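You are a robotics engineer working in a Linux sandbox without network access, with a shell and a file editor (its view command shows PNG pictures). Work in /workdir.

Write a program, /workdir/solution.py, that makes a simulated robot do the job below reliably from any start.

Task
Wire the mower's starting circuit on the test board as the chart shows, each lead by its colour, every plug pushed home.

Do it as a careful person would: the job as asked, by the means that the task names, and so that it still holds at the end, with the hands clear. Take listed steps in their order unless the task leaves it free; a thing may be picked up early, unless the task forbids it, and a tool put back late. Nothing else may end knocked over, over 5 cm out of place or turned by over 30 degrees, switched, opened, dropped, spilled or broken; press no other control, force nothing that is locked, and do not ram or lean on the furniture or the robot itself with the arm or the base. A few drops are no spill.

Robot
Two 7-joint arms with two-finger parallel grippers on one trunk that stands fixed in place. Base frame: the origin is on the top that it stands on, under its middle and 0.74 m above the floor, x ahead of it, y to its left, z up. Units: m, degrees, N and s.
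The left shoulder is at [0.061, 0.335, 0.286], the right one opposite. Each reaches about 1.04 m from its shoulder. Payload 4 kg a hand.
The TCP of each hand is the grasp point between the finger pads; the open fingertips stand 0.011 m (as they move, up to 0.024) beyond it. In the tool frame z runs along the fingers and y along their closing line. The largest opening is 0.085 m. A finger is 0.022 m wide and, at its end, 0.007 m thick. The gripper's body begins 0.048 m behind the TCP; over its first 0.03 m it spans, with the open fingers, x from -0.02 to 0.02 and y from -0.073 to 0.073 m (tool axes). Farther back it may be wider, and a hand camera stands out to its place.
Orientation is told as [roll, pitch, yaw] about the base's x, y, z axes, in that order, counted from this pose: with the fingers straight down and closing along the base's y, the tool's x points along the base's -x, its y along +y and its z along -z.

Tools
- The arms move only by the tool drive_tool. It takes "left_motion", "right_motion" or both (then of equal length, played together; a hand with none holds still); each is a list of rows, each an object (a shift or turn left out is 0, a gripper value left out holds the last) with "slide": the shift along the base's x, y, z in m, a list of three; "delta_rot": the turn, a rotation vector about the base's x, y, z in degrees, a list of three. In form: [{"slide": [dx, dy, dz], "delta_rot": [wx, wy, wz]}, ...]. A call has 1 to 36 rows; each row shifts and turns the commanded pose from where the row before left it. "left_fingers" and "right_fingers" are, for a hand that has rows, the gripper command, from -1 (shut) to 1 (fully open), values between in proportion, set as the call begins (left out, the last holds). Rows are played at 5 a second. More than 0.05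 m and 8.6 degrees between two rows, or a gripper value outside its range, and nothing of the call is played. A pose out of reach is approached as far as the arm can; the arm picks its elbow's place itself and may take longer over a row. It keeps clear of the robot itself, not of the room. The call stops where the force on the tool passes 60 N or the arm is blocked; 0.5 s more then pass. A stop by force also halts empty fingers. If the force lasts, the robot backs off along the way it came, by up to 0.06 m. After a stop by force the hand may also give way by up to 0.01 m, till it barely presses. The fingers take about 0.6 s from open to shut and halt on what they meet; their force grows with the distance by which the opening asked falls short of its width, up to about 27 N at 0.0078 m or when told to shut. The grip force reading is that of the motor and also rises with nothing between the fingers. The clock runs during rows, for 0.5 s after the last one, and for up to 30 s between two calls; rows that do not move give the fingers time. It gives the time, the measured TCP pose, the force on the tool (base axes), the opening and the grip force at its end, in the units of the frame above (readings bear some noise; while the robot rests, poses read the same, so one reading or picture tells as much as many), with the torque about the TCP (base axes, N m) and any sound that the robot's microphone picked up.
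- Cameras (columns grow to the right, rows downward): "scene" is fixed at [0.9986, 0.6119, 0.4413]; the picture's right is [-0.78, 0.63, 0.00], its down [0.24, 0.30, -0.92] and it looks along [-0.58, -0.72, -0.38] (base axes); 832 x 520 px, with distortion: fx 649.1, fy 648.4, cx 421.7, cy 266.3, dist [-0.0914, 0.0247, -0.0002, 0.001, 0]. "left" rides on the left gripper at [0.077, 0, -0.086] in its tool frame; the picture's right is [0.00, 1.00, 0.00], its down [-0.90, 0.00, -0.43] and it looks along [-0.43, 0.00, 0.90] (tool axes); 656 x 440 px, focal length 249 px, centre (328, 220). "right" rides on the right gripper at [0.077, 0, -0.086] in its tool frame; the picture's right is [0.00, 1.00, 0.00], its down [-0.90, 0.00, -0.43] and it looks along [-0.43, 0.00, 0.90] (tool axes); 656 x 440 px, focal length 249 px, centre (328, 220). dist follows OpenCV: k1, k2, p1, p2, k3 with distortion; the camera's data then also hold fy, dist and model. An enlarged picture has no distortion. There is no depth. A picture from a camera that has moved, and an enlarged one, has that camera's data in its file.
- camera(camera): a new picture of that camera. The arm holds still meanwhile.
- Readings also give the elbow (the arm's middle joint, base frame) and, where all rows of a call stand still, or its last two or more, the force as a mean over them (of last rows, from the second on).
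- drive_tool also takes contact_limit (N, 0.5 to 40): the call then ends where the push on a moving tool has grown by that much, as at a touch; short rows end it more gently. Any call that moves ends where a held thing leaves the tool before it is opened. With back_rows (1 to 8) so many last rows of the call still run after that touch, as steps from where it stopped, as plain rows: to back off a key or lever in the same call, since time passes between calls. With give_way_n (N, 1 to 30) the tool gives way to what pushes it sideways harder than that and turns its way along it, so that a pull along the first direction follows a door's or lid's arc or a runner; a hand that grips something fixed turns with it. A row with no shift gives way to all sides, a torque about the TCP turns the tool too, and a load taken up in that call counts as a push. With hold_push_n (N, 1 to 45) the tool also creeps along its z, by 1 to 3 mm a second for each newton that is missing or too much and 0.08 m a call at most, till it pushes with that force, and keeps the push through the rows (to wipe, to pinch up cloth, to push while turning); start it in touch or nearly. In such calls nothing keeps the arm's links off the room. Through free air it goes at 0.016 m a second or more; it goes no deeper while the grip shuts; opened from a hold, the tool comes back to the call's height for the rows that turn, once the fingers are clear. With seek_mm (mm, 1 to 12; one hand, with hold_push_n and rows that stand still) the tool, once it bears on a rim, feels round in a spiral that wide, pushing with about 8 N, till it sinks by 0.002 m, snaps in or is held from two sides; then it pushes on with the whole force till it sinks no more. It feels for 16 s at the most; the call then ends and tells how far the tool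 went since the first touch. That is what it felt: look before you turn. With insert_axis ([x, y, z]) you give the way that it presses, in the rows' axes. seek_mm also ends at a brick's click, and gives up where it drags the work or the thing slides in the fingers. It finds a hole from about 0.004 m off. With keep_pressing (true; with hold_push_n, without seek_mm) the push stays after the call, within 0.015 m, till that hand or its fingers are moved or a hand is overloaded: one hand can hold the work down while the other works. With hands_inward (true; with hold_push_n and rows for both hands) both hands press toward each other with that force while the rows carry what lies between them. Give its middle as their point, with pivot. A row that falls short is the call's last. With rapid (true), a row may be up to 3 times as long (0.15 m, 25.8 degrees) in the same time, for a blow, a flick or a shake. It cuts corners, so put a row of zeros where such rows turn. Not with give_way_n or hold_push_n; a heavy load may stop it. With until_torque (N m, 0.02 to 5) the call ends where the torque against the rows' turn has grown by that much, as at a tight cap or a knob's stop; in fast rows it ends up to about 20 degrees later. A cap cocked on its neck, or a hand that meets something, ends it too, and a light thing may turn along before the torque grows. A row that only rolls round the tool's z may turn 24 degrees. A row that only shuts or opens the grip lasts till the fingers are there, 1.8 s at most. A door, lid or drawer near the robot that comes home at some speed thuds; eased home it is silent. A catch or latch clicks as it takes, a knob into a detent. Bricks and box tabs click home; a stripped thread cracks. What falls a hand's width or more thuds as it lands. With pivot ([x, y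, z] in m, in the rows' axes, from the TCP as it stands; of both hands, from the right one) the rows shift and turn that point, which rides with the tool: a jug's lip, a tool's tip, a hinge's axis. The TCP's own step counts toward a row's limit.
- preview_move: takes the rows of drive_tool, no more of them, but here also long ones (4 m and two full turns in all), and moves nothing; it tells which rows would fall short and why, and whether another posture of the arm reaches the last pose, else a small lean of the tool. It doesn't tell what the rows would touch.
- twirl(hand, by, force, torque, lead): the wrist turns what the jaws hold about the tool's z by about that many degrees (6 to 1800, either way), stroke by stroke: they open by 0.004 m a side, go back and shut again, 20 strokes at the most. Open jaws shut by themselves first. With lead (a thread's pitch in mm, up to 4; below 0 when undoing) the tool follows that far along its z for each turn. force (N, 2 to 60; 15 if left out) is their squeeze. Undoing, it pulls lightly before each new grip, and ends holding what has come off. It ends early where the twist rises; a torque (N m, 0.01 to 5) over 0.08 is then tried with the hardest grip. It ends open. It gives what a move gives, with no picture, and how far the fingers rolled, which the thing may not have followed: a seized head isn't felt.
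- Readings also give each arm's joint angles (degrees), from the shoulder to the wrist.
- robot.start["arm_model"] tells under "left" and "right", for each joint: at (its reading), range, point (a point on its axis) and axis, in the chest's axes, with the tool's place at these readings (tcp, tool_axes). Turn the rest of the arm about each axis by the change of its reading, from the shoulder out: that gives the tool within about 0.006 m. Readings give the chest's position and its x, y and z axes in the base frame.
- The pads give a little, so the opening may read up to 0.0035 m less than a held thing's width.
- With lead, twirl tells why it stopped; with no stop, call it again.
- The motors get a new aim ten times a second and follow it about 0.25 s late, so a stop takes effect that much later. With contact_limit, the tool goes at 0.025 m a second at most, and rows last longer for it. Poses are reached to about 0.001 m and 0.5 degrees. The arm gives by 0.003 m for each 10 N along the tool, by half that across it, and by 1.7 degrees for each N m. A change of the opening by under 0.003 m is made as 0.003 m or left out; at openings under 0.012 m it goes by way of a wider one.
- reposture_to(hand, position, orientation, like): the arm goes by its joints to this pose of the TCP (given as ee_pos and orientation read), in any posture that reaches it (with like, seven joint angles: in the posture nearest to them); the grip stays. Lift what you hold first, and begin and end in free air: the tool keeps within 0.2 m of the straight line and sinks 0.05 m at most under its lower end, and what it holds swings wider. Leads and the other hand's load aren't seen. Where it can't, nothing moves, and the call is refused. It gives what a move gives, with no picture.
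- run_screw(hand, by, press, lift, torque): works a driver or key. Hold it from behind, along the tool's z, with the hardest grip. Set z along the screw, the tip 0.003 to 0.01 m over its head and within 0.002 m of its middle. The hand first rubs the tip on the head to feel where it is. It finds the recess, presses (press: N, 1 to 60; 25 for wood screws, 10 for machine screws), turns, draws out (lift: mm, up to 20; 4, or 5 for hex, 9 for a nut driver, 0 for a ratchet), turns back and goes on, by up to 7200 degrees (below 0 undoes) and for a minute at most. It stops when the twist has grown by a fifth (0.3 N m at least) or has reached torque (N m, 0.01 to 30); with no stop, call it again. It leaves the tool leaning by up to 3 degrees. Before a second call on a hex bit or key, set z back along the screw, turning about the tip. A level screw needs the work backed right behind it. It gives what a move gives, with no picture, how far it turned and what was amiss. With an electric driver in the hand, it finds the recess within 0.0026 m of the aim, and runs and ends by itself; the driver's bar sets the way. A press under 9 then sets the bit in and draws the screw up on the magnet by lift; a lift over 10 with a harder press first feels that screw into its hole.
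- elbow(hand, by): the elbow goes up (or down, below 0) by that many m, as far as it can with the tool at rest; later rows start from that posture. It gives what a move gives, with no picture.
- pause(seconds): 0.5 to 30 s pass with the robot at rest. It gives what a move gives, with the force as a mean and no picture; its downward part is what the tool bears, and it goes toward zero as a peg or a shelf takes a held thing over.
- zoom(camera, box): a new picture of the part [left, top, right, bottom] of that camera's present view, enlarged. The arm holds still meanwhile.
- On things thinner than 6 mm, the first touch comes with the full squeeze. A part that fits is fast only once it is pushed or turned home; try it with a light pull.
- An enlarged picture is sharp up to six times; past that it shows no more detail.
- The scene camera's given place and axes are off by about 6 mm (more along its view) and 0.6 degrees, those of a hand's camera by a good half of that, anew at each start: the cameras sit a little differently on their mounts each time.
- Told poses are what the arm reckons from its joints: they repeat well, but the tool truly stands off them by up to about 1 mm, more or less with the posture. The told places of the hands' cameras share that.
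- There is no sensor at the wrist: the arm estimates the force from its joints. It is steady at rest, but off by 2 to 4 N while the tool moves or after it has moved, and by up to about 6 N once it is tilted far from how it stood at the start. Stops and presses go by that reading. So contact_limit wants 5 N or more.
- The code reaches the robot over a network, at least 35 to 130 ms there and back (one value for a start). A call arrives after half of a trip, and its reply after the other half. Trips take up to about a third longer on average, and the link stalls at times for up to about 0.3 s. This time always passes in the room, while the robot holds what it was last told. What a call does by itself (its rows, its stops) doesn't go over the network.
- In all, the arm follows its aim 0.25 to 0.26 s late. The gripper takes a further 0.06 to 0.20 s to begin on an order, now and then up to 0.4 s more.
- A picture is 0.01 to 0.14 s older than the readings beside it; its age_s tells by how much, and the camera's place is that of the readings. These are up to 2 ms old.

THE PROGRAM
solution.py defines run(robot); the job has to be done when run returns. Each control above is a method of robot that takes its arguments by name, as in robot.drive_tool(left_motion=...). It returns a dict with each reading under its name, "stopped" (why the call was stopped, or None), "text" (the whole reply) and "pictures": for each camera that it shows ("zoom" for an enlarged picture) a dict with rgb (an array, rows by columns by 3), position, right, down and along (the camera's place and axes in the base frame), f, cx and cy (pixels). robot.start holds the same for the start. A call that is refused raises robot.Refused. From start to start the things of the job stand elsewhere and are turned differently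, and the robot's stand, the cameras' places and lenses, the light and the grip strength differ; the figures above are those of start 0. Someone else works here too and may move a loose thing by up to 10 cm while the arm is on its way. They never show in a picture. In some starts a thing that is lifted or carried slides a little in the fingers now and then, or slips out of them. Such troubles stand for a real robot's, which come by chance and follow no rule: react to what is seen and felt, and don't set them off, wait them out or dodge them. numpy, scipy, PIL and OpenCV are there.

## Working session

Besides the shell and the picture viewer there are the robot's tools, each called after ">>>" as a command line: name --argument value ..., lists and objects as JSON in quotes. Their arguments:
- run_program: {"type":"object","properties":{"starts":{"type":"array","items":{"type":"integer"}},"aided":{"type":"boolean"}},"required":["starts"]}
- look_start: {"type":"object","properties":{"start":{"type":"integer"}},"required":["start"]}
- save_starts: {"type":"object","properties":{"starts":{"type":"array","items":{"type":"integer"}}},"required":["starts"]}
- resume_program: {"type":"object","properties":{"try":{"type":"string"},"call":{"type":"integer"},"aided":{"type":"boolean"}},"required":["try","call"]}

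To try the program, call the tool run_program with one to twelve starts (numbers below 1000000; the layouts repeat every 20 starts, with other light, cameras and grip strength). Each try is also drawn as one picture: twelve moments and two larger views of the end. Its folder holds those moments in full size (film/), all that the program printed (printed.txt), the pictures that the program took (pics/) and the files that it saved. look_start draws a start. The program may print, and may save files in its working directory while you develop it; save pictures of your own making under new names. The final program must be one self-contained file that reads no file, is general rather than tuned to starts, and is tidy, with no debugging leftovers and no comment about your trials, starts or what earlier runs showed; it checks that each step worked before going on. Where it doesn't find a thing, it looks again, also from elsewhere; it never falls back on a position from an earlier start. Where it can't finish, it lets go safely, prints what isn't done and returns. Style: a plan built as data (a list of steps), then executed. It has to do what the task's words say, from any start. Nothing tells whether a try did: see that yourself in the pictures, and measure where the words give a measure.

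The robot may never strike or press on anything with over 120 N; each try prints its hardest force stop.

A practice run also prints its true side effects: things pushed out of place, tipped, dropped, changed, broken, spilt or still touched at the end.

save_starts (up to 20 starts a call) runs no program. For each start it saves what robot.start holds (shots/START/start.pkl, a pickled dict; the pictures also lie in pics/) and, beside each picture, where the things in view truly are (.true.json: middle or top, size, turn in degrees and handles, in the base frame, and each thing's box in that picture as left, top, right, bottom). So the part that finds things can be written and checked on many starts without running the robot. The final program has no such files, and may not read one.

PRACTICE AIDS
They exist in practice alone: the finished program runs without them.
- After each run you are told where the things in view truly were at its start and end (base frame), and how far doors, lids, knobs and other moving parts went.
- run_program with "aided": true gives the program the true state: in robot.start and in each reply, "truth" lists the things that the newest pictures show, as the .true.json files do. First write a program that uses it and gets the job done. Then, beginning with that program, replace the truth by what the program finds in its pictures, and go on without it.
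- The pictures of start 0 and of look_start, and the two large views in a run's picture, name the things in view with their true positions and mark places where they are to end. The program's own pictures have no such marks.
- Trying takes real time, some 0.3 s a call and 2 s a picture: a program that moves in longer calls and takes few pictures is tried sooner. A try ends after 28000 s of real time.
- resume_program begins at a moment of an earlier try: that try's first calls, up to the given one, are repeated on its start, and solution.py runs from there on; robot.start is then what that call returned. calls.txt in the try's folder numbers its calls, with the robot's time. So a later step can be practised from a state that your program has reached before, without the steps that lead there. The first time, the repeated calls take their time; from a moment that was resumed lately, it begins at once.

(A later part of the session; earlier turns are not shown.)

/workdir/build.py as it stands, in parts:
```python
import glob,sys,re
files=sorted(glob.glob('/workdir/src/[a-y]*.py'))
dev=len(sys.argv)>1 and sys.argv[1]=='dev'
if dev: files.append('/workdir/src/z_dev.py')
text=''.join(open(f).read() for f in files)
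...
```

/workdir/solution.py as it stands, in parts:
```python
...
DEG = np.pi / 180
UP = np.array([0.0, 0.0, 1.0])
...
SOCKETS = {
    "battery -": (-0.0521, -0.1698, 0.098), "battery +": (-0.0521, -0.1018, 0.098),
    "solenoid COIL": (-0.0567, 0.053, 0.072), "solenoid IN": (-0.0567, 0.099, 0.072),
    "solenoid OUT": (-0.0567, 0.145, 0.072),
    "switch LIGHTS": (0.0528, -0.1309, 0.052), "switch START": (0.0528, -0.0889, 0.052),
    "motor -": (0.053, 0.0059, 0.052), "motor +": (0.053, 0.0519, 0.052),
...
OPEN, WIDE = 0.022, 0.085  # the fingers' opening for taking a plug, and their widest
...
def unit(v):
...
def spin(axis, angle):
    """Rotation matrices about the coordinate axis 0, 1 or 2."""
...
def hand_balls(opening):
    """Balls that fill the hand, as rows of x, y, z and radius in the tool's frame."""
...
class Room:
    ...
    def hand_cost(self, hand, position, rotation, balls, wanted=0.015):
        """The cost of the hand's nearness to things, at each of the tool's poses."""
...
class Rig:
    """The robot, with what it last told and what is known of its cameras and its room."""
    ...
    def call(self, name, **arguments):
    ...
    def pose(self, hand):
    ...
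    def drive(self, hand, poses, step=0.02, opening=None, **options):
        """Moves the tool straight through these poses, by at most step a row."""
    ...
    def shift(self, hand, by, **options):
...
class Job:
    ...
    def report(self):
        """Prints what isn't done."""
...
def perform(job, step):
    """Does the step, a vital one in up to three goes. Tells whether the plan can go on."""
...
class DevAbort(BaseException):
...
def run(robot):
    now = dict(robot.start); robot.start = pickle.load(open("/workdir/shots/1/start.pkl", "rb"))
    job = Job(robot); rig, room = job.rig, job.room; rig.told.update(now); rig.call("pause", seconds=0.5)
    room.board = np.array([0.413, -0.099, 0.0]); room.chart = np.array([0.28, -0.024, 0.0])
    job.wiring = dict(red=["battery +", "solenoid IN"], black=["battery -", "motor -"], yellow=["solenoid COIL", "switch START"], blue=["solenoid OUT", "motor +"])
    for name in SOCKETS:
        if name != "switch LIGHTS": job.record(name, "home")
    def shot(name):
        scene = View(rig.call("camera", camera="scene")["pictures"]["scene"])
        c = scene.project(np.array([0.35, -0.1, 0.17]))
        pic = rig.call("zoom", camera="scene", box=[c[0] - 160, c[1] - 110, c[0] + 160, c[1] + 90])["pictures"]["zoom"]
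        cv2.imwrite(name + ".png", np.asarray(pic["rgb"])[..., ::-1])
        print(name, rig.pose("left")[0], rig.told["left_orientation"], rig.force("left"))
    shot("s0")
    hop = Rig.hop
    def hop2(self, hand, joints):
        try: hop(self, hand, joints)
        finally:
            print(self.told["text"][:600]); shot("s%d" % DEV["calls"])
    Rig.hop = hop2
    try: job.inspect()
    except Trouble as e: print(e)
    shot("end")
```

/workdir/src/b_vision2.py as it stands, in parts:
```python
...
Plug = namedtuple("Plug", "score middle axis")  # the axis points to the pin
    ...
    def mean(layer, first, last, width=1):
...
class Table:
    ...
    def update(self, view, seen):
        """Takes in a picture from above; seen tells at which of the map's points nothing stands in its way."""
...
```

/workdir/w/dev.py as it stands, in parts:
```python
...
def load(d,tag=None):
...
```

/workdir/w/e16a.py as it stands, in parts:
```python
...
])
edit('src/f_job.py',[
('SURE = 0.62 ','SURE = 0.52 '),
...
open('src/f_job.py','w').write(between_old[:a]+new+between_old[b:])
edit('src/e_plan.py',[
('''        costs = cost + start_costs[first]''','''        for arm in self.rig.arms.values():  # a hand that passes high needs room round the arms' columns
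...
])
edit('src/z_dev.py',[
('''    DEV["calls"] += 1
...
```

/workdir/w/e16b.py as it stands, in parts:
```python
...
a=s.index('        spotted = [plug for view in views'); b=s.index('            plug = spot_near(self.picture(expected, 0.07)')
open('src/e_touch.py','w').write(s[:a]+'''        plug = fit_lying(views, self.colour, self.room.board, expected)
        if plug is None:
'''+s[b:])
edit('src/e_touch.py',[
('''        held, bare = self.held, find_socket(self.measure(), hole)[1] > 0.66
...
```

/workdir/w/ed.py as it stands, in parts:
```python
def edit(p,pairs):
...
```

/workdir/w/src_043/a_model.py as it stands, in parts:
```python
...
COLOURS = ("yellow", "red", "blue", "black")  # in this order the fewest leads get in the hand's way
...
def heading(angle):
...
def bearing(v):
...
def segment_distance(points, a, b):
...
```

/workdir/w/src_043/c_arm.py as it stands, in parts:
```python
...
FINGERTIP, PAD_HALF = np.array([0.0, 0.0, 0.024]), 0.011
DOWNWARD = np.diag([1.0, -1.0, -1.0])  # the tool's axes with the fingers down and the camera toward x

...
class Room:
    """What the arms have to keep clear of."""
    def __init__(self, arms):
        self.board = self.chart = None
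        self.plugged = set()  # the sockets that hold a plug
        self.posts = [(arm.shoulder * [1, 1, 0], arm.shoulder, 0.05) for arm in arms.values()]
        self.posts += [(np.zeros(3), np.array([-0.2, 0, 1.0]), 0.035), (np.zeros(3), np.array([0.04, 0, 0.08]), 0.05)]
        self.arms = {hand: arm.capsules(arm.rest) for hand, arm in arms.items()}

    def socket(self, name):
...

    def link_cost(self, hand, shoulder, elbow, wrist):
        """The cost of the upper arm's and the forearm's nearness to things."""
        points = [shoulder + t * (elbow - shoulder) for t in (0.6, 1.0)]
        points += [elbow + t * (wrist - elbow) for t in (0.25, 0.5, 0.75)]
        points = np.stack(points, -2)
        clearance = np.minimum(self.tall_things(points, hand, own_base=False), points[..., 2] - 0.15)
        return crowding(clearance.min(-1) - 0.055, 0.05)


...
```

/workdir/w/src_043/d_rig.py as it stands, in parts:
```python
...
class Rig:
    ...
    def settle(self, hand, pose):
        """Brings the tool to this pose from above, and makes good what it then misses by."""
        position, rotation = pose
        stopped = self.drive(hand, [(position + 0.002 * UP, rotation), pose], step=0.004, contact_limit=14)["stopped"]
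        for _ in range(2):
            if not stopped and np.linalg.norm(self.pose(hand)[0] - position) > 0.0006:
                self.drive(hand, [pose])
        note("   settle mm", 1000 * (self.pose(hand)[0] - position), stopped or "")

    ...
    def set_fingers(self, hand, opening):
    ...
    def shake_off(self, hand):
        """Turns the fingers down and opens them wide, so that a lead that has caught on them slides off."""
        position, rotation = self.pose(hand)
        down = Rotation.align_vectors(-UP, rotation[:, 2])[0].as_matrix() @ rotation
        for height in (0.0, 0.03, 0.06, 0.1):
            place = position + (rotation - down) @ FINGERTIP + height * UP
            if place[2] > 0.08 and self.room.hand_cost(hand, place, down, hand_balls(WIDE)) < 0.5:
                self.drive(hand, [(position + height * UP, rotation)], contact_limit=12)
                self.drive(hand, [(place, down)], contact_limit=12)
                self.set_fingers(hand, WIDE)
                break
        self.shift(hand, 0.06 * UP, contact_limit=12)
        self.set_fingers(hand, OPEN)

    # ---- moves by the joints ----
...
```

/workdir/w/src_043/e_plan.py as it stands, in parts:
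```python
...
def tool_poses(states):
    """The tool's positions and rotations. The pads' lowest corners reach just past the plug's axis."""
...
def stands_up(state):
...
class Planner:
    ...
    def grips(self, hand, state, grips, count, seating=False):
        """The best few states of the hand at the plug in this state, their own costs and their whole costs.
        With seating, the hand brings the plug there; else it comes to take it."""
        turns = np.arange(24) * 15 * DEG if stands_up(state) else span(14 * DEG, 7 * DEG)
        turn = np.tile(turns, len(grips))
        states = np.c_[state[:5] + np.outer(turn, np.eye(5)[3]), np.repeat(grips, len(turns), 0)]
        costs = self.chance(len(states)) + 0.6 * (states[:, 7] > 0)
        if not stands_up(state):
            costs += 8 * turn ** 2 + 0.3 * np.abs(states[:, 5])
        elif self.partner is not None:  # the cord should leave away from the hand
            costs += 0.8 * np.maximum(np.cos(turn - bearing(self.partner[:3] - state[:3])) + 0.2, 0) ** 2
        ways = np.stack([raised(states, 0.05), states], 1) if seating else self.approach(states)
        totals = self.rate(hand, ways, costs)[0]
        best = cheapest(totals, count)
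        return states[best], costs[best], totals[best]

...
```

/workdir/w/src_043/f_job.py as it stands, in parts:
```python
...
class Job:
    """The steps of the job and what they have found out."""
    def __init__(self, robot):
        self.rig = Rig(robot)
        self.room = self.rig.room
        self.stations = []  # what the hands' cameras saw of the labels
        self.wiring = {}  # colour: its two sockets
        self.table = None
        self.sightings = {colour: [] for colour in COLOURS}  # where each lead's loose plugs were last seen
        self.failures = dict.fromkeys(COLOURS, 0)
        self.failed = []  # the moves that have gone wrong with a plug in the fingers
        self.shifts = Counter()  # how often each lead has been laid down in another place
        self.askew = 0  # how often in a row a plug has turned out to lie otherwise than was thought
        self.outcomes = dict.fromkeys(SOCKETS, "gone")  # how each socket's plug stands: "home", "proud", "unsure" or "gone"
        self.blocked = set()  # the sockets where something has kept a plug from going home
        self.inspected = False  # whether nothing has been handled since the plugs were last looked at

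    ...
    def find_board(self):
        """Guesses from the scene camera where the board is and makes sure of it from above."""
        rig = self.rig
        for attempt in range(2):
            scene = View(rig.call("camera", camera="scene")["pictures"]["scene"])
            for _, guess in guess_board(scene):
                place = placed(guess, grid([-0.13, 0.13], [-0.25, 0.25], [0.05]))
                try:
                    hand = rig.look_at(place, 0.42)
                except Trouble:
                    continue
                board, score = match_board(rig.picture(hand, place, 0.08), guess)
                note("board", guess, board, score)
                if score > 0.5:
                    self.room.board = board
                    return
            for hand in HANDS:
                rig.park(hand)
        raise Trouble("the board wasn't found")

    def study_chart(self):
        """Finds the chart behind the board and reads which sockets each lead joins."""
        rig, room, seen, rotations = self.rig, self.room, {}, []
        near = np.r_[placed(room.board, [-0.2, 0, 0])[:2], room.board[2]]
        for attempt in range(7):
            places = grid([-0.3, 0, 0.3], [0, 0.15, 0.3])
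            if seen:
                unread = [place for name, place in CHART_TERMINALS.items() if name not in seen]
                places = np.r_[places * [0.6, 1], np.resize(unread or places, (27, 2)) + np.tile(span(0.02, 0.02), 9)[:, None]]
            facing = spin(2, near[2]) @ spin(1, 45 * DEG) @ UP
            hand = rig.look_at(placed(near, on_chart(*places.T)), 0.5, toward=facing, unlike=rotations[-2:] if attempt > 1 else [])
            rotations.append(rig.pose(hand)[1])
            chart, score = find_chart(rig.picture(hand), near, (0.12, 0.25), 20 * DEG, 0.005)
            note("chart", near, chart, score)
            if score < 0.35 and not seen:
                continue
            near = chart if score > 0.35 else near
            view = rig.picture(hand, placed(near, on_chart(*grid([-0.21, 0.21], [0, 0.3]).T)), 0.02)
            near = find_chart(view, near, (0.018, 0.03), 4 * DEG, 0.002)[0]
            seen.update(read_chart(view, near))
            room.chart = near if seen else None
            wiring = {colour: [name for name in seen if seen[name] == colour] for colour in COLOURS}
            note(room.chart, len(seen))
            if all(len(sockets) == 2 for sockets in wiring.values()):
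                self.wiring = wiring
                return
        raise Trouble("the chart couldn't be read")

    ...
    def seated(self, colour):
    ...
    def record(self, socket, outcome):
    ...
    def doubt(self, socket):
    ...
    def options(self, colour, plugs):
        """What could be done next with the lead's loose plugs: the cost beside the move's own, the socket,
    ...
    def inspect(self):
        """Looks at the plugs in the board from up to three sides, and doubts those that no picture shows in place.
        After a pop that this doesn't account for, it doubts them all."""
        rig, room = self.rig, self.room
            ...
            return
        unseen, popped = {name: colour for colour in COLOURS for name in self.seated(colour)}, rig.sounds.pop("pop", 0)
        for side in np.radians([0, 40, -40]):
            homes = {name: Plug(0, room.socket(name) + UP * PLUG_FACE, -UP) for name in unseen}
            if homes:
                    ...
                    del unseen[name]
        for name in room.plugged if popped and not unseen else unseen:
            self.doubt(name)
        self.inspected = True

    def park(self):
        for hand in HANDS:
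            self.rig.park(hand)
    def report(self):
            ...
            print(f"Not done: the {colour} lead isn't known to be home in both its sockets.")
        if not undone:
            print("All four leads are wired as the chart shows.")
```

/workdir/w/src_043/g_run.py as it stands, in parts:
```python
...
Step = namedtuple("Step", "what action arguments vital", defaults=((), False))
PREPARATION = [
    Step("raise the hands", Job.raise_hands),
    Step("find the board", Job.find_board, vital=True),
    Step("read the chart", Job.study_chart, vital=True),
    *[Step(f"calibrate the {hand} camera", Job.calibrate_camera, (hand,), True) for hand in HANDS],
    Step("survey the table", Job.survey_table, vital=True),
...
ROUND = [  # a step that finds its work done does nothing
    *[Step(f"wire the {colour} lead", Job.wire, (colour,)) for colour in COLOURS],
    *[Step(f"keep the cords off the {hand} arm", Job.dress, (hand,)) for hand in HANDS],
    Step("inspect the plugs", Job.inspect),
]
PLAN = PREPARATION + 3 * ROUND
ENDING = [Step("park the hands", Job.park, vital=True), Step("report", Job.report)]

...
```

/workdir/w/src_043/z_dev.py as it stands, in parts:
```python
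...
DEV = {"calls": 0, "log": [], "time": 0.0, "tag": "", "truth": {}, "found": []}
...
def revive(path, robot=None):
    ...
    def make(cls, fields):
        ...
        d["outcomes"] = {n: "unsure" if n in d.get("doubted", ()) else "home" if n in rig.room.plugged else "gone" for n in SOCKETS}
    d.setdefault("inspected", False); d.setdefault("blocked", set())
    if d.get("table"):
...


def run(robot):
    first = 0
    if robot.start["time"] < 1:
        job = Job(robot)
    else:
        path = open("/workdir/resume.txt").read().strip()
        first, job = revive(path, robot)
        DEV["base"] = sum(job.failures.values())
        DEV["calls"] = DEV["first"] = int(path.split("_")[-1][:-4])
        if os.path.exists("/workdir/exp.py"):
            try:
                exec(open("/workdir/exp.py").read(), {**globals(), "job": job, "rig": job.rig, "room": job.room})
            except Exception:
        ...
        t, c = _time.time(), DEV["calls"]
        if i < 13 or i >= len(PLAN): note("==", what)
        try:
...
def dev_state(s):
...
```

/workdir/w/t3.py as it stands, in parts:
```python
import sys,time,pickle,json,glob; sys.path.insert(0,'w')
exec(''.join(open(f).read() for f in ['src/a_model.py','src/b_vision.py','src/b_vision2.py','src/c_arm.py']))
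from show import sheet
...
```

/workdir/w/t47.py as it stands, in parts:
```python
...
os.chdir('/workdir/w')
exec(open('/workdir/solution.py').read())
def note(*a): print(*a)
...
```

>>> resume_program --try "043_start1001" --call 506 --aided true

```text
start 1001: the program ran to its end; ended at 909 s after 16 calls; force stops 0; side effects: tb red lead is still touched; picture: runs/045_start1001/film.png
truly, at the start (base frame, m): red lead middle [0.375, -0.521, 0.003]; red plug middle [0.5, -0.513, 0.006], turned 104.0 degrees; red plug middle [0.488, -0.467, 0.006], turned 104.0 degrees; blue lead middle [0.386, 0.201, 0.003]; blue plug middle [0.488, 0.173, 0.006], turned 88.0 degrees; blue plug middle [0.49, 0.221, 0.006], turned 87.0 degrees; black lead middle [0.307, -0.372, 0.003]; black plug middle [0.419, -0.428, 0.006], turned 75.0 degrees; black plug middle [0.432, -0.382, 0.006], turned 75.0 degrees; yellow lead middle [0.393, 0.296, 0.003]; yellow plug middle [0.513, 0.283, 0.006], turned 95.0 degrees; yellow plug middle [0.508, 0.331, 0.006], turned 95.0 degrees; wiring chart middle [0.189, -0.024, 0.133], turned 90.0 degrees
truly, at the end (base frame, m): red lead middle [0.37, -0.095, 0.21]; red plug middle [0.361, -0.2, 0.11], turned 159.0 degrees; red plug middle [0.356, -0.001, 0.084], turned -143.0 degrees; blue lead middle [0.424, 0.023, 0.158]; blue plug middle [0.356, 0.046, 0.083], turned 72.0 degrees; blue plug middle [0.466, -0.047, 0.063], turned 79.0 degrees; black lead middle [0.407, -0.181, 0.108]; black plug middle [0.466, -0.093, 0.063], turned -165.0 degrees; black plug middle [0.361, -0.269, 0.109], turned 44.0 degrees; yellow lead middle [0.435, -0.07, 0.095]; yellow plug middle [0.466, -0.188, 0.063], turned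 176.0 degrees; yellow plug middle [0.356, -0.046, 0.083], turned 71.0 degrees; wiring chart middle [0.189, -0.024, 0.133], turned 90.0 degrees
s0 [ 0.4458 -0.0942  0.1803] [0.1, -0.6, 0.6] [-0.4 -1.3 -5. ]
time: 900.3
left_ee_pos: [0.4514, -0.0599, 0.1903]
left_orientation: [3.7, -6.5, 18.0]
left_ft_force: [-3.4, -4.8, -9.7]
left_ft_torque: [0.91, -0.98, -0.05]
left_opening: 0.0226
left_finger_force: 0.0
left_joint angles: [29.3, 44.7, -39.5, 71.9, 34.9, 76.2, 91.4]
left_elbow: [0.319, 0.1931, 0.5878]
right_ee_pos: [0.2055, -0.7261, 0.4089]
right_orientation: [-0.3, 0.0, 110.1]
right_ft_force: [-0.2, 1.5, 1.3]
right_ft_torque: [-0.25, 0.09, 0.0]
right_opening: 0.0226
right_finger_force: 0.1
right_joint angles: [-68.7, 14.9, 2.2, 70.3, -0.8, 94.7, 0.8]
right_elbow: [0.0939, -0.4333, 0.6919]
chest
s4 [ 0.4514 -0.0599  0.1903] [3.7, -6.5, 18.0] [-3.4 -4.8 -9.7]
time: 902.1
left_ee_pos: [0.4465, -0.0947, 0.1802]
left_orientation: [0.1, -1.2, 0.6]
left_ft_force: [-0.5, 0.6, -1.6]
left_ft_torque: [-0.04, -0.18, -0.12]
left_opening: 0.0226
left_finger_force: 0.2
left_joint angles: [27.0, 48.9, -45.4, 68.7, 34.9, 75.1, 108.8]
left_elbow: [0.3431, 0.1941, 0.5661]
right_ee_pos: [0.2054, -0.7262, 0.4089]
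right_orientation: [-0.3, 0.0, 110.1]
right_ft_force: [-0.2, 1.5, 1.3]
right_ft_torque: [-0.26, 0.09, 0.0]
right_opening: 0.0226
right_finger_force: 0.0
right_joint angles: [-68.7, 14.9, 2.2, 70.3, -0.8, 94.7, 0.8]
right_elbow: [0.0939, -0.4333, 0.6919]
ches
s7 [ 0.4465 -0.0947  0.1802] [0.1, -1.2, 0.6] [-0.5  0.6 -1.6]
the left arm was held up on its way
end [ 0.4474 -0.0942  0.1827] [0.1, -0.6, 0.9] [-0.1 -0.4 -6.5]
```

```bash
cd /workdir; cat runs/045_start1001/moves.txt | cut -c1-520; python3 - <<'E'
import cv2,numpy as np
d='runs/045_start1001/'
ims=[cv2.imread(d+f) for f in ['s0.png','s4.png']]
cv2.imwrite('w/a.png',np.hstack(ims))
E
```

```text
1 t898.0 pause right [0.2054, -0.7262, 0.4089] [-0.3, 0.0, 110.1] F[1.0, 0.1, 0.7] op 0.0226 0.0 q[-68.7, 14.9, 2.2, 70.3, -0.8, 94.7, 0.8]   
4 t900.3 repos left [0.4514, -0.0599, 0.1903] [3.7, -6.5, 18.0] F[-3.4, -4.8, -9.7] op 0.0226 0.0 q[29.3, 44.7, -39.5, 71.9, 34.9, 76.2, 91.4] [-6. -6. -4. -3. -5.  2.  6.] stopped (left hand): the arm was blocked; the commanded pose is now the measured one {'stops so far': 1, 'stopped (left hand)': 'the arm was blocked; the commanded pose is now the measured one'}
7 t902.1 repos left [0.4465, -0.0947, 0.1802] [0.1, -1.2, 0.6] F[-0.5, 0.6, -1.6] op 0.0226 0.2 q[27.0, 48.9, -45.4, 68.7, 34.9, 75.1, 108.8] [-0.  0. -1. -0.  0.  0.  0.]  {'stops so far': 1}
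10 t903.1 drive left [0.4464, -0.0945, 0.1801] [0.1, -1.1, 0.6] F[-0.5, 0.5, -1.6] op 0.0226 0.0 q[27.0, 48.9, -45.4, 68.7, 34.8, 75.1, 108.8]   {"left joints allow a turn about the tool's z of": [80.0, -340.0], 'stops so far': 1}
11 t903.9 drive left [0.4469, -0.0946, 0.1794] [0.0, -0.1, 0.7] F[-0.4, -1.2, -3.5] op 0.0226 0.1 q[26.7, 49.4, -45.7, 67.9, 34.3, 75.7, 109.4]   {"left joints allow a turn about the tool's z of": [80.0, -330.0], 'stops so far': 1}
12 t905.7 drive left [0.4473, -0.0945, 0.1793] [0.1, 0.1, 0.7] F[-1.6, -0.1, -4.7] op 0.0851 0.1 q[26.7, 49.6, -45.7, 67.5, 34.1, 76.0, 109.6]   {"left joints allow a turn about the tool's z of": [80.0, -330.0], 'stops so far': 1}
13 t907.1 drive left [0.4465, -0.0943, 0.1833] [0.2, -1.0, 0.7] F[-0.2, -1.6, -6.7] op 0.0851 0.2 q[27.1, 48.7, -45.4, 68.3, 34.5, 75.6, 108.9]  stopped in row 2 (left hand): the force on the tool changed by as much as was asked; the commanded pose now lies on the row's line, as far along as the tool got {"left joints allow a turn about the tool's z of": [80.0, -330.0], 'stops so far': 1, 'stopped in row 2 (left hand)': "the force on the tool changed by as much as was asked; the commanded pose now lies on the row's
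14 t908.7 drive left [0.4474, -0.0942, 0.1827] [0.1, -0.6, 0.9] F[-0.1, -0.4, -6.5] op 0.0218 0.0 q[26.9, 49.0, -45.5, 67.9, 34.3, 75.8, 109.2]   {"left joints allow a turn about the tool's z of": [80.0, -330.0], 'stops so far': 1}
```

View /workdir/w/a.png

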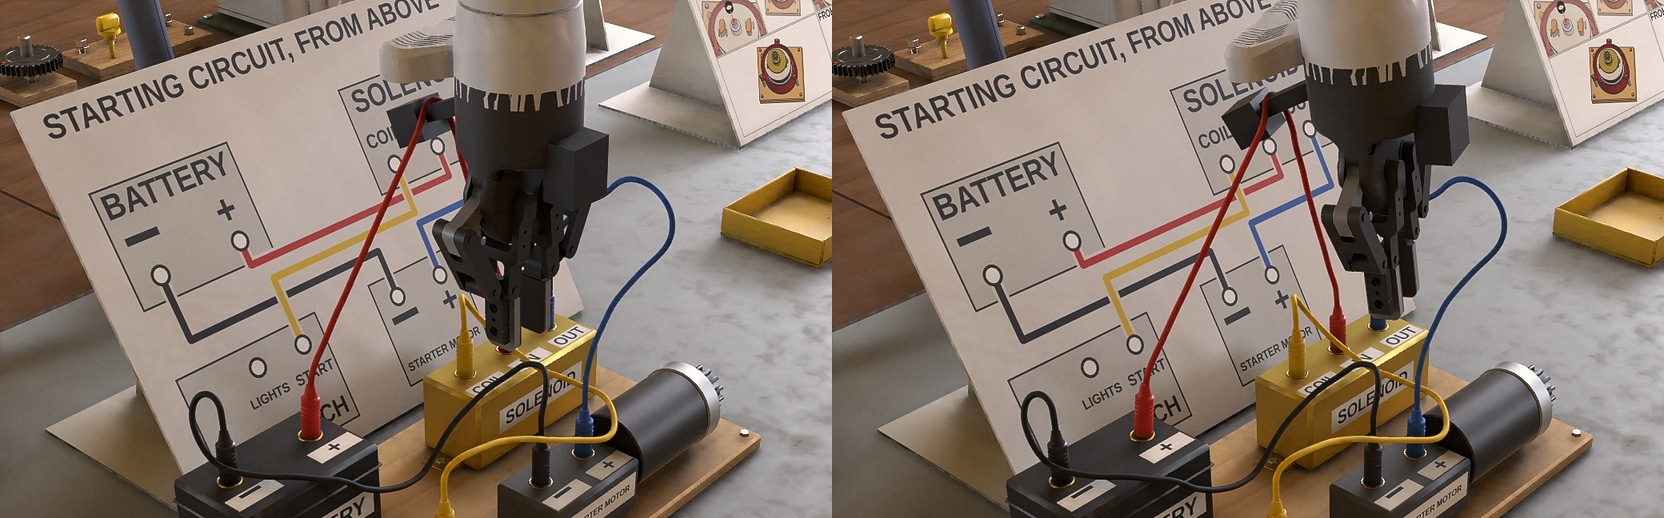

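```bash
cd /workdir; python3 - <<'E'
s=open('/workdir/solution.py').read()
i=s.index('    hop = Rig.hop')
s=s[:i]+'''    hand = "left"
    position, rotation = rig.pose(hand)
    stalk = np.array([0.065, 0, -0.115])
    pivot = position + rotation @ stalk
    for sign in (1, -1):
        R = rotation @ spin(1, sign * 70 * DEG); print(sign, R[:, 0], room.hand_cost(hand, pivot - R @ stalk, R, hand_balls(OPEN)))
    poses = [(pivot - 0.01 * UP - rotation @ spin(1, a * DEG) @ stalk, rotation @ spin(1, a * DEG)) for a in (-20, -45, -70)]
    r = rig.drive(hand, poses, contact_limit=12); print(r["stopped"]); shot("s1")
    r = rig.shift(hand, 0.06 * UP, contact_limit=10); print(r["stopped"]); shot("s2")
    r = rig.shift(hand, 0.06 * UP, contact_limit=10); print(r["stopped"]); shot("s3")
'''
open('/workdir/solution.py','w').write(s)
E
```

```text
(no output)
```

>>> resume_program --try "043_start1001" --call 506 --aided true

```text
start 1001: the program ran to its end; ended at 909 s after 12 calls; force stops 0; side effects: tb red lead is still touched; picture: runs/046_start1001/film.png
truly, at the start (base frame, m): red lead middle [0.375, -0.521, 0.003]; red plug middle [0.5, -0.513, 0.006], turned 104.0 degrees; red plug middle [0.488, -0.467, 0.006], turned 104.0 degrees; blue lead middle [0.386, 0.201, 0.003]; blue plug middle [0.488, 0.173, 0.006], turned 88.0 degrees; blue plug middle [0.49, 0.221, 0.006], turned 87.0 degrees; black lead middle [0.307, -0.372, 0.003]; black plug middle [0.419, -0.428, 0.006], turned 75.0 degrees; black plug middle [0.432, -0.382, 0.006], turned 75.0 degrees; yellow lead middle [0.393, 0.296, 0.003]; yellow plug middle [0.513, 0.283, 0.006], turned 95.0 degrees; yellow plug middle [0.508, 0.331, 0.006], turned 95.0 degrees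; wiring chart middle [0.189, -0.024, 0.133], turned 90.0 degrees
truly, at the end (base frame, m): red lead middle [0.371, -0.095, 0.209]; red plug middle [0.361, -0.2, 0.11], turned 157.0 degrees; red plug middle [0.356, -0.001, 0.083], turned -141.0 degrees; blue lead middle [0.424, 0.023, 0.158]; blue plug middle [0.356, 0.046, 0.083], turned 72.0 degrees; blue plug middle [0.466, -0.047, 0.063], turned 79.0 degrees; black lead middle [0.407, -0.181, 0.108]; black plug middle [0.466, -0.093, 0.063], turned -165.0 degrees; black plug middle [0.361, -0.269, 0.109], turned 44.0 degrees; yellow lead middle [0.435, -0.07, 0.095]; yellow plug middle [0.466, -0.188, 0.063], turned 176.0 degrees; yellow plug middle [0.356, -0.046, 0.083], turned 71.0 degrees; wiring chart middle [0.189, -0.024, 0.133], turned 90.0 degrees
s0 [ 0.4458 -0.0942  0.1803] [0.1, -0.6, 0.6] [-0.4 -1.3 -5. ]
1 [-0.3518 -0.0053  0.9361] 0.0
-1 [-0.3322 -0.0018 -0.9432] 0.0
None
s1 [ 0.5106 -0.0941  0.3089] [1.4, -70.1, -0.7] [ 1.9 -2.4 -1.7]
stopped in row 2 (left hand): the force on the tool changed by as much as was asked; the commanded pose now lies on the row's line, as far along as the tool got
s2 [ 0.5095 -0.095   0.3206] [1.9, -72.1, -1.1] [ 1.8 -2.8 -6.4]
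stopped in row 2 (left hand): the force on the tool changed by as much as was asked; the commanded pose now lies on the row's line, as far along as the tool got
s3 [ 0.509  -0.0954  0.3247] [1.8, -73.7, -1.1] [ 3.4 -3.5 -4.6]
```

```bash
cd /workdir; python3 - <<'E'
import cv2,numpy as np,glob
d=sorted(glob.glob('runs/*_start1001'))[-1]+'/'
ims=[cv2.imread(d+f'{f}.png') for f in ['s0','s1','s2','s3']]
cv2.imwrite('w/a.png',np.vstack([np.hstack(ims[:2]),np.hstack(ims[2:])]))
E
```

```text
(no output)
```

View /workdir/w/a.png

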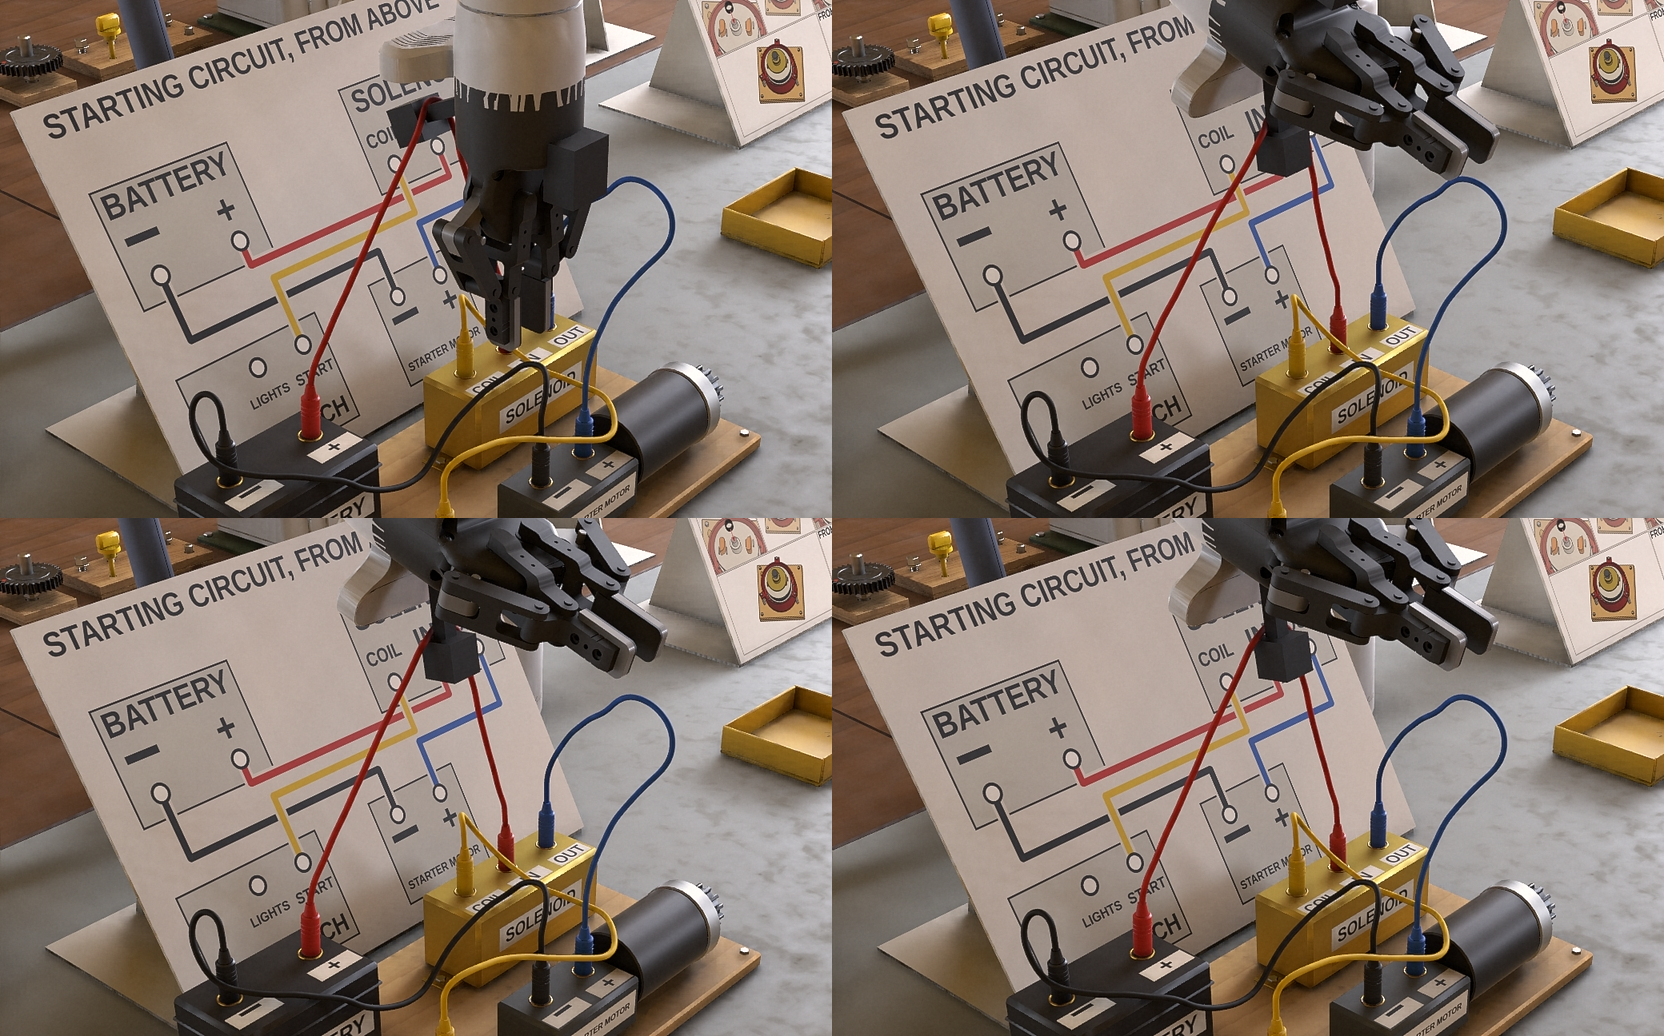

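```bash
cd /workdir; python3 - <<'E'
s=open('/workdir/solution.py').read()
i=s.index('    r = rig.drive(hand, poses, contact_limit=12)')
s=s[:i]+'''    r = rig.drive(hand, poses, contact_limit=12); print(r["stopped"])
    r = rig.shift(hand, -0.07 * UP, contact_limit=10); print(r["stopped"]); shot("s1")
    ahead = unit(rig.pose(hand)[1][:, 2] * [1, 1, 0])
    r = rig.shift(hand, 0.07 * ahead, contact_limit=10); print(r["stopped"]); shot("s2")
    r = rig.shift(hand, 0.12 * UP, contact_limit=10); print(r["stopped"]); shot("s3")
'''
open('/workdir/solution.py','w').write(s)
E
```

```text
(no output)
```

>>> resume_program --try "043_start1001" --call 506 --aided true

```text
start 1001: the program ran to its end; ended at 918 s after 13 calls; force stops 0; side effects: none; picture: runs/047_start1001/film.png
truly, at the start (base frame, m): red lead middle [0.375, -0.521, 0.003]; red plug middle [0.5, -0.513, 0.006], turned 104.0 degrees; red plug middle [0.488, -0.467, 0.006], turned 104.0 degrees; blue lead middle [0.386, 0.201, 0.003]; blue plug middle [0.488, 0.173, 0.006], turned 88.0 degrees; blue plug middle [0.49, 0.221, 0.006], turned 87.0 degrees; black lead middle [0.307, -0.372, 0.003]; black plug middle [0.419, -0.428, 0.006], turned 75.0 degrees; black plug middle [0.432, -0.382, 0.006], turned 75.0 degrees; yellow lead middle [0.393, 0.296, 0.003]; yellow plug middle [0.513, 0.283, 0.006], turned 95.0 degrees; yellow plug middle [0.508, 0.331, 0.006], turned 95.0 degrees; wiring chart middle [0.189, -0.024, 0.133], turned 90.0 degrees
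truly, at the end (base frame, m): red lead middle [0.358, -0.096, 0.193]; red plug middle [0.361, -0.201, 0.109], turned 155.0 degrees; red plug middle [0.356, 0.0, 0.083], turned -147.0 degrees; blue lead middle [0.424, 0.023, 0.158]; blue plug middle [0.356, 0.046, 0.083], turned 72.0 degrees; blue plug middle [0.466, -0.047, 0.063], turned 79.0 degrees; black lead middle [0.407, -0.181, 0.108]; black plug middle [0.466, -0.093, 0.063], turned -165.0 degrees; black plug middle [0.361, -0.269, 0.109], turned 44.0 degrees; yellow lead middle [0.435, -0.07, 0.095]; yellow plug middle [0.466, -0.188, 0.063], turned 176.0 degrees; yellow plug middle [0.356, -0.046, 0.083], turned 71.0 degrees
s0 [ 0.4458 -0.0942  0.1803] [0.1, -0.6, 0.6] [-0.4 -1.2 -4.9]
1 [-0.3518 -0.0053  0.9361] 0.0
-1 [-0.3322 -0.0018 -0.9432] 0.0
None
None
s1 [ 0.5097 -0.0939  0.2399] [1.3, -69.8, -0.7] [ 4.1 -2.7  1.4]
None
s2 [ 0.5805 -0.0927  0.2389] [1.3, -69.8, -0.7] [ 0.9 -2.4  0.5]
None
s3 [ 0.5798 -0.093   0.359 ] [1.3, -69.8, -0.7] [ 4.3 -3.5 -0.6]
```

```bash
cd /workdir; python3 - <<'E'
import cv2,numpy as np,glob
d=sorted(glob.glob('runs/*_start1001'))[-1]+'/'
ims=[cv2.imread(d+f'{f}.png') for f in ['s0','s1','s2','s3']]
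cv2.imwrite('w/a.png',cv2.resize(np.vstack([np.hstack(ims[:2]),np.hstack(ims[2:])]),None,fx=.7,fy=.7))
E
```

```text
(no output)
```

View /workdir/w/a.png

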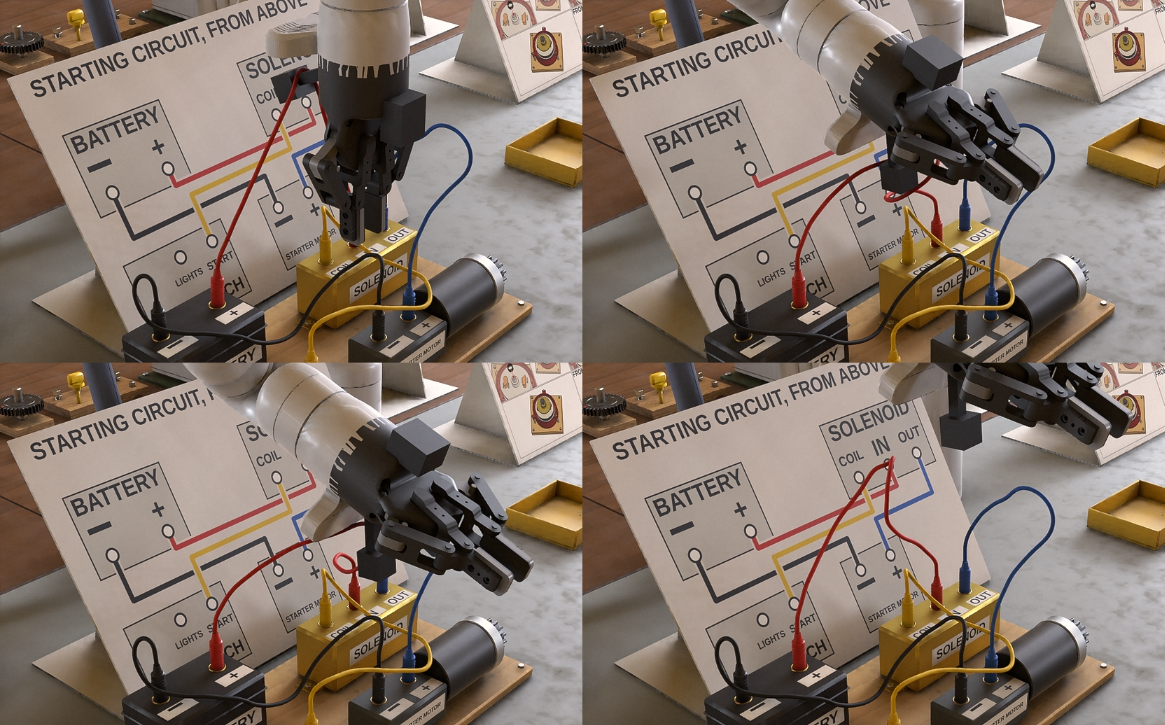

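```bash
cd /workdir; python3 - <<'E'
exec(open('w/ed.py').read())
edit('src/c_arm.py',[
('''DOWNWARD = np.diag''','''STALK = np.array([0.065, 0.0, -0.115])  # where the camera juts out of the hand, like a hook
DOWNWARD = np.diag'''),
('''        self.plugged = set()  # the sockets that hold a plug
''','''        self.wiring = {}  # colour: its two sockets
        self.plugged = set()  # the sockets that hold a plug
'''),
('''    def link_cost(self''','''    def hooking(self, position, rotation):
        """How far, up to 1, the hand's camera hangs down into the arch of a wired lead, at each of the tool's poses."""
        stalk = (position + rotation @ STALK) * [1, 1, 0]
        chords = [[self.socket(name) * [1, 1, 0] for name in ends] for ends in self.wiring.values() if self.plugged >= set(ends)]
        nearness = [np.clip(2 - segment_distance(stalk, *chord) / 0.04, 0, 1) for chord in chords]
        return (rotation[..., 2, 0] < 0) * (np.max(nearness, 0) if chords else 0)

    def link_cost(self'''),
])
edit('src/d_rig.py',[
('''        self.shift(hand, 0.06 * UP, contact_limit=12)
        self.set_fingers(hand, OPEN)
''','''        caught = self.shift(hand, 0.06 * UP, contact_limit=12)["stopped"]
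        self.set_fingers(hand, OPEN)
        if caught:
            self.unhook(hand)

    def unhook(self, hand):
        """Frees the camera of a cord that is taut over it: turns it down, dips so that the cord goes slack,
        goes on ahead of it and rises."""
        position, rotation = self.pose(hand)
        stalk, side = position + rotation @ STALK, bearing(np.cross(rotation[:, 1], -UP))
        aim = spin(2, side) @ spin(1, 70 * DEG) @ DOWNWARD
        for dip in (0.08, 0.06, 0.04):
            ahead, rise = np.array([(0, -0.01), (0, -dip), (0.07, -dip), (0.07, 0.05)]).T[..., None]
            places = stalk - aim @ STALK - ahead * heading(side) + rise * UP
            if np.isfinite(self.room.hand_cost(hand, places, aim, hand_balls(OPEN))).all():
                halfway = (Rotation.from_matrix([rotation, aim]).mean()).as_matrix()
                poses = [(stalk - 0.01 * UP - halfway @ STALK, halfway)] + [(place, aim) for place in places]
                self.drive(hand, poses, contact_limit=14)
                return
'''),
])
edit('src/e_plan.py',[
('''        elif self.partner is not None:  # the cord should leave away from the hand
            costs += 0.8''','''        else:
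            costs += 5 * self.room.hooking(*tool_poses(states))
        if stands_up(state) and self.partner is not None:  # the cord should leave away from the hand
            costs += 0.8'''),
])
edit('src/f_job.py',[
('''        self.wiring = {}  # colour: its two sockets
''','''        self.wiring = self.room.wiring
'''),
('''                self.wiring = wiring
''','''                self.wiring.update(wiring)
'''),
('''        After a pop that this doesn't account for, it doubts them all."""''','''        After a pop it doubts the other plugs of their leads too, or, if it misses none, all plugs."""'''),
('''        for name in room.plugged if popped and not unseen else unseen:
            self.doubt(name)
''','''        strained = [name for colour in unseen.values() or COLOURS for name in self.seated(colour)]
        for name in strained if popped else unseen:
            self.doubt(name)
'''),
('''unseen, popped = {name: colour for colour in COLOURS for name in self.seated(colour)}, rig.sounds.pop("pop", 0)
''','''unseen, popped = {name: colour for colour in COLOURS for name in self.seated(colour)}, rig.sounds["pop"]
'''),
('''        self.inspected = True

    def park''','''        self.inspected = True
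        rig.sounds["pop"] -= popped

    def park'''),
('''        if not undone:
            print("All four''','''        if self.rig.sounds["pop"] or not self.inspected:
            print("Not done: the last look at whether every plug is still in its socket.")
        elif not undone:
            print("All four'''),
('''        for attempt in range(2):
            scene =''','''        for _ in range(2):
            scene ='''),
])
edit('src/g_run.py',[
('''    Step("inspect the plugs", Job.inspect),
]
PLAN = PREPARATION + 3 * ROUND''','''    Step("inspect the plugs", Job.inspect),
    Step("park the hands", Job.park),
]
PLAN = PREPARATION + 4 * ROUND'''),
])
edit('src/z_dev.py',[('''    d.setdefault("inspected", False)''','''    rig.room.wiring = d["wiring"]
    d.setdefault("inspected", False)'''),('if i < 13 or','if i < 14 or')])
E
cat > w/t70.py <<'E'
import sys,time,os
os.chdir('/workdir/w')
exec(open('/workdir/w/dev.py').read().split("if __name__")[0])
note=lambda *a:None
f=sorted(glob.glob('/workdir/runs/042_start911/state_*.pkl'),key=lambda s:int(s.split('_')[-1][:-4]))[-1]
_,job=revive(f); room=job.room; print(room.board,room.chart)
room.chart=np.array([0.28,-0.024,0.0]); job.record('motor -','gone')
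hook=Room.hooking
for x,y,yaw in ((0.425,-0.44,-47),(0.43,-0.42,-30),(0.40,-0.45,-60),(0.45,-0.41,-20),(0.37,-0.45,-80)):
    plugs=[Plug(1,np.array([x,y,0.008]),heading(np.array(yaw*DEG)))]
    for on in (0,1):
        Room.hooking=hook if on else (lambda s,p,r:0)
        least=np.inf; out=[]
        for toll,name,plan in job.options('black',plugs):
            if toll+1<least:
                m=plan(); least=min(least,toll+m.cost)
                if m.hand: out.append(f"{name} {toll:.1f}+{m.cost:.1f} {m.hand} {dev_state(m.states[-1])}")
        print(x,y,yaw,on,' | '.join(out))
# unhook geometry
R=Rotation.from_euler('xyz',[0.1,-0.6,0.6],degrees=True).as_matrix()*[-1,1,-1]
side=bearing(np.cross(R[:,1],-UP)); print(R@spin(1,-70*DEG), spin(2, side) @ spin(1, 70 * DEG) @ DOWNWARD, -heading(side))
E
python3 w/t70.py
```

```text
[ 0.4129 -0.0995  0.0025] [ 0.2695 -0.0004 -0.0368]
0.425 -0.44 -47 0 motor - 0.0+2.0 right [0.466, -0.093, 0.074, -30.0, 90.0, 23.0, 180.0, 0.0]
0.425 -0.44 -47 1 motor - 0.0+2.0 right [0.466, -0.093, 0.074, -30.0, 90.0, 23.0, 180.0, 0.0]
0.43 -0.42 -30 0 motor - 0.0+2.5 right [0.466, -0.093, 0.074, -30.0, 90.0, 23.0, 180.0, 0.0]
0.43 -0.42 -30 1 motor - 0.0+2.5 right [0.466, -0.093, 0.074, -30.0, 90.0, 23.0, 180.0, 0.0]
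0.4 -0.45 -60 0 motor - 0.0+2.1 right [0.466, -0.093, 0.074, -30.0, 90.0, 23.0, 180.0, 0.0]
0.4 -0.45 -60 1 motor - 0.0+2.1 right [0.466, -0.093, 0.074, -30.0, 90.0, 23.0, 180.0, 0.0]
0.45 -0.41 -20 0 motor - 0.0+2.3 right [0.466, -0.093, 0.074, -30.0, 90.0, 23.0, 180.0, 0.0]
0.45 -0.41 -20 1 motor - 0.0+2.3 right [0.466, -0.093, 0.074, -30.0, 90.0, 23.0, 180.0, 0.0]
0.37 -0.45 -80 0 motor - 0.0+2.0 right [0.466, -0.093, 0.074, -30.0, 90.0, 23.0, 180.0, 0.0]
0.37 -0.45 -80 1 motor - 0.0+2.0 right [0.466, -0.093, 0.074, -30.0, 90.0, 23.0, 180.0, 0.0]
[[-0.3322 -0.0105  0.9432]
 [-0.0018  0.9999  0.0105]
 [-0.9432  0.0017 -0.3322]] [[-0.342  -0.0105  0.9396]
 [-0.0036  0.9999  0.0099]
 [-0.9397  0.     -0.342 ]] [ 0.9999  0.0105 -0.    ]
```

```bash
cd /workdir; sed -i 's/0.28,-0.024,0.0/0.291,-0.024,0.0/; s/for x,y,yaw in .*/for x,y,yaw in ((0.395,-0.412,-47),(0.395,-0.412,-60),(0.395,-0.412,-35),(0.43,-0.42,-30)):/' w/t70.py; python3 w/t70.py | head -8; grep -h "chart\|\] \[" runs/04*_start*/notes.txt 2>/dev/null | grep "\] 9$" | head -0; ls runs/*start401 runs/*start201 runs/*_start1 -d 2>/dev/null
```

```text
[ 0.4129 -0.0995  0.0025] [ 0.2695 -0.0004 -0.0368]
0.395 -0.412 -47 0 motor - 0.0+4.7 left [0.466, -0.093, 0.074, -165.0, 90.0, 41.0, 0.0, 0.0]
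0.395 -0.412 -47 1 motor - 0.0+9.5 left [0.466, -0.093, 0.074, -180.0, 90.0, 41.0, 0.0, 0.0] | None 5.0+0.7 right [0.514, -0.479, 0.006, -60.0, 0.0, 0.0, 180.0, 0.0]
0.395 -0.412 -60 0 motor - 0.0+4.8 left [0.466, -0.093, 0.074, -165.0, 90.0, 41.0, 0.0, 0.0]
0.395 -0.412 -60 1 motor - 0.0+9.6 left [0.466, -0.093, 0.074, -180.0, 90.0, 41.0, 0.0, 0.0] | None 5.0+0.7 right [0.514, -0.479, 0.006, -60.0, 0.0, 0.0, 180.0, 0.0]
0.395 -0.412 -35 0 motor - 0.0+5.0 left [0.466, -0.093, 0.074, -180.0, 90.0, 41.0, 0.0, 0.0]
0.395 -0.412 -35 1 motor - 0.0+9.7 left [0.466, -0.093, 0.074, -180.0, 90.0, 41.0, 0.0, 0.0] | None 5.0+0.7 right [0.514, -0.479, 0.006, -60.0, 0.0, 0.0, 0.0, 0.0]
0.43 -0.42 -30 0 motor - 0.0+2.5 right [0.466, -0.093, 0.074, -30.0, 90.0, 23.0, 180.0, 0.0]
runs/013_start1
runs/015_start1
runs/017_start201
runs/023_start401
runs/024_start401
```

```bash
cd /workdir; python3 - <<'E'
import glob
text=''.join(open(f).read() for f in sorted(glob.glob('/workdir/src/[a-y]*.py')))+open('/workdir/src/z_dev.py').read()
text+='''

def run(robot):
    now = dict(robot.start); robot.start = pickle.load(open("/workdir/shots/1/start.pkl", "rb"))
    job = Job(robot); rig, room = job.rig, job.room; rig.told.update(now); rig.call("pause", seconds=0.5)
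    room.board = np.array([0.413, -0.099, 0.0]); room.chart = np.array([0.29, -0.024, 0.0])
    job.wiring.update(red=["battery +", "solenoid IN"], black=["battery -", "motor -"], yellow=["solenoid COIL", "switch START"], blue=["solenoid OUT", "motor +"])
    for name in SOCKETS:
        if name != "switch LIGHTS": job.record(name, "home")
    DEV["step"] = 0
    perform(job, ROUND[-2]); perform(job, ROUND[-1]); print(rig.sounds); job.report()
'''
open('/workdir/solution.py','w').write(text)
E
```

```text
(no output)
```

>>> resume_program --try "043_start1001" --call 506 --aided true

```text
start 1001: the program ran to its end; ended at 934 s after 13 calls; force stops 0; side effects: none; picture: runs/048_start1001/film.png
truly, at the start (base frame, m): red lead middle [0.375, -0.521, 0.003]; red plug middle [0.5, -0.513, 0.006], turned 104.0 degrees; red plug middle [0.488, -0.467, 0.006], turned 104.0 degrees; blue lead middle [0.386, 0.201, 0.003]; blue plug middle [0.488, 0.173, 0.006], turned 88.0 degrees; blue plug middle [0.49, 0.221, 0.006], turned 87.0 degrees; black lead middle [0.307, -0.372, 0.003]; black plug middle [0.419, -0.428, 0.006], turned 75.0 degrees; black plug middle [0.432, -0.382, 0.006], turned 75.0 degrees; yellow lead middle [0.393, 0.296, 0.003]; yellow plug middle [0.513, 0.283, 0.006], turned 95.0 degrees; yellow plug middle [0.508, 0.331, 0.006], turned 95.0 degrees; wiring chart middle [0.189, -0.024, 0.133], turned 90.0 degrees
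truly, at the end (base frame, m): red lead middle [0.363, -0.096, 0.196]; red plug middle [0.361, -0.201, 0.111], turned 162.0 degrees; red plug middle [0.356, 0.0, 0.084], turned -141.0 degrees; blue lead middle [0.424, 0.023, 0.158]; blue plug middle [0.356, 0.046, 0.083], turned 72.0 degrees; blue plug middle [0.466, -0.047, 0.063], turned 79.0 degrees; black lead middle [0.407, -0.181, 0.108]; black plug middle [0.466, -0.093, 0.063], turned -165.0 degrees; black plug middle [0.361, -0.269, 0.109], turned 44.0 degrees; yellow lead middle [0.435, -0.07, 0.095]; yellow plug middle [0.466, -0.188, 0.063], turned 176.0 degrees; yellow plug middle [0.356, -0.046, 0.083], turned 71.0 degrees; leaflet middle [0.093, 0.79, 0.133], turned 90.0 degrees
Couldn't inspect the plugs: the left arm was held up on its way
Counter()
Not done: the last look at whether every plug is still in its socket.
```

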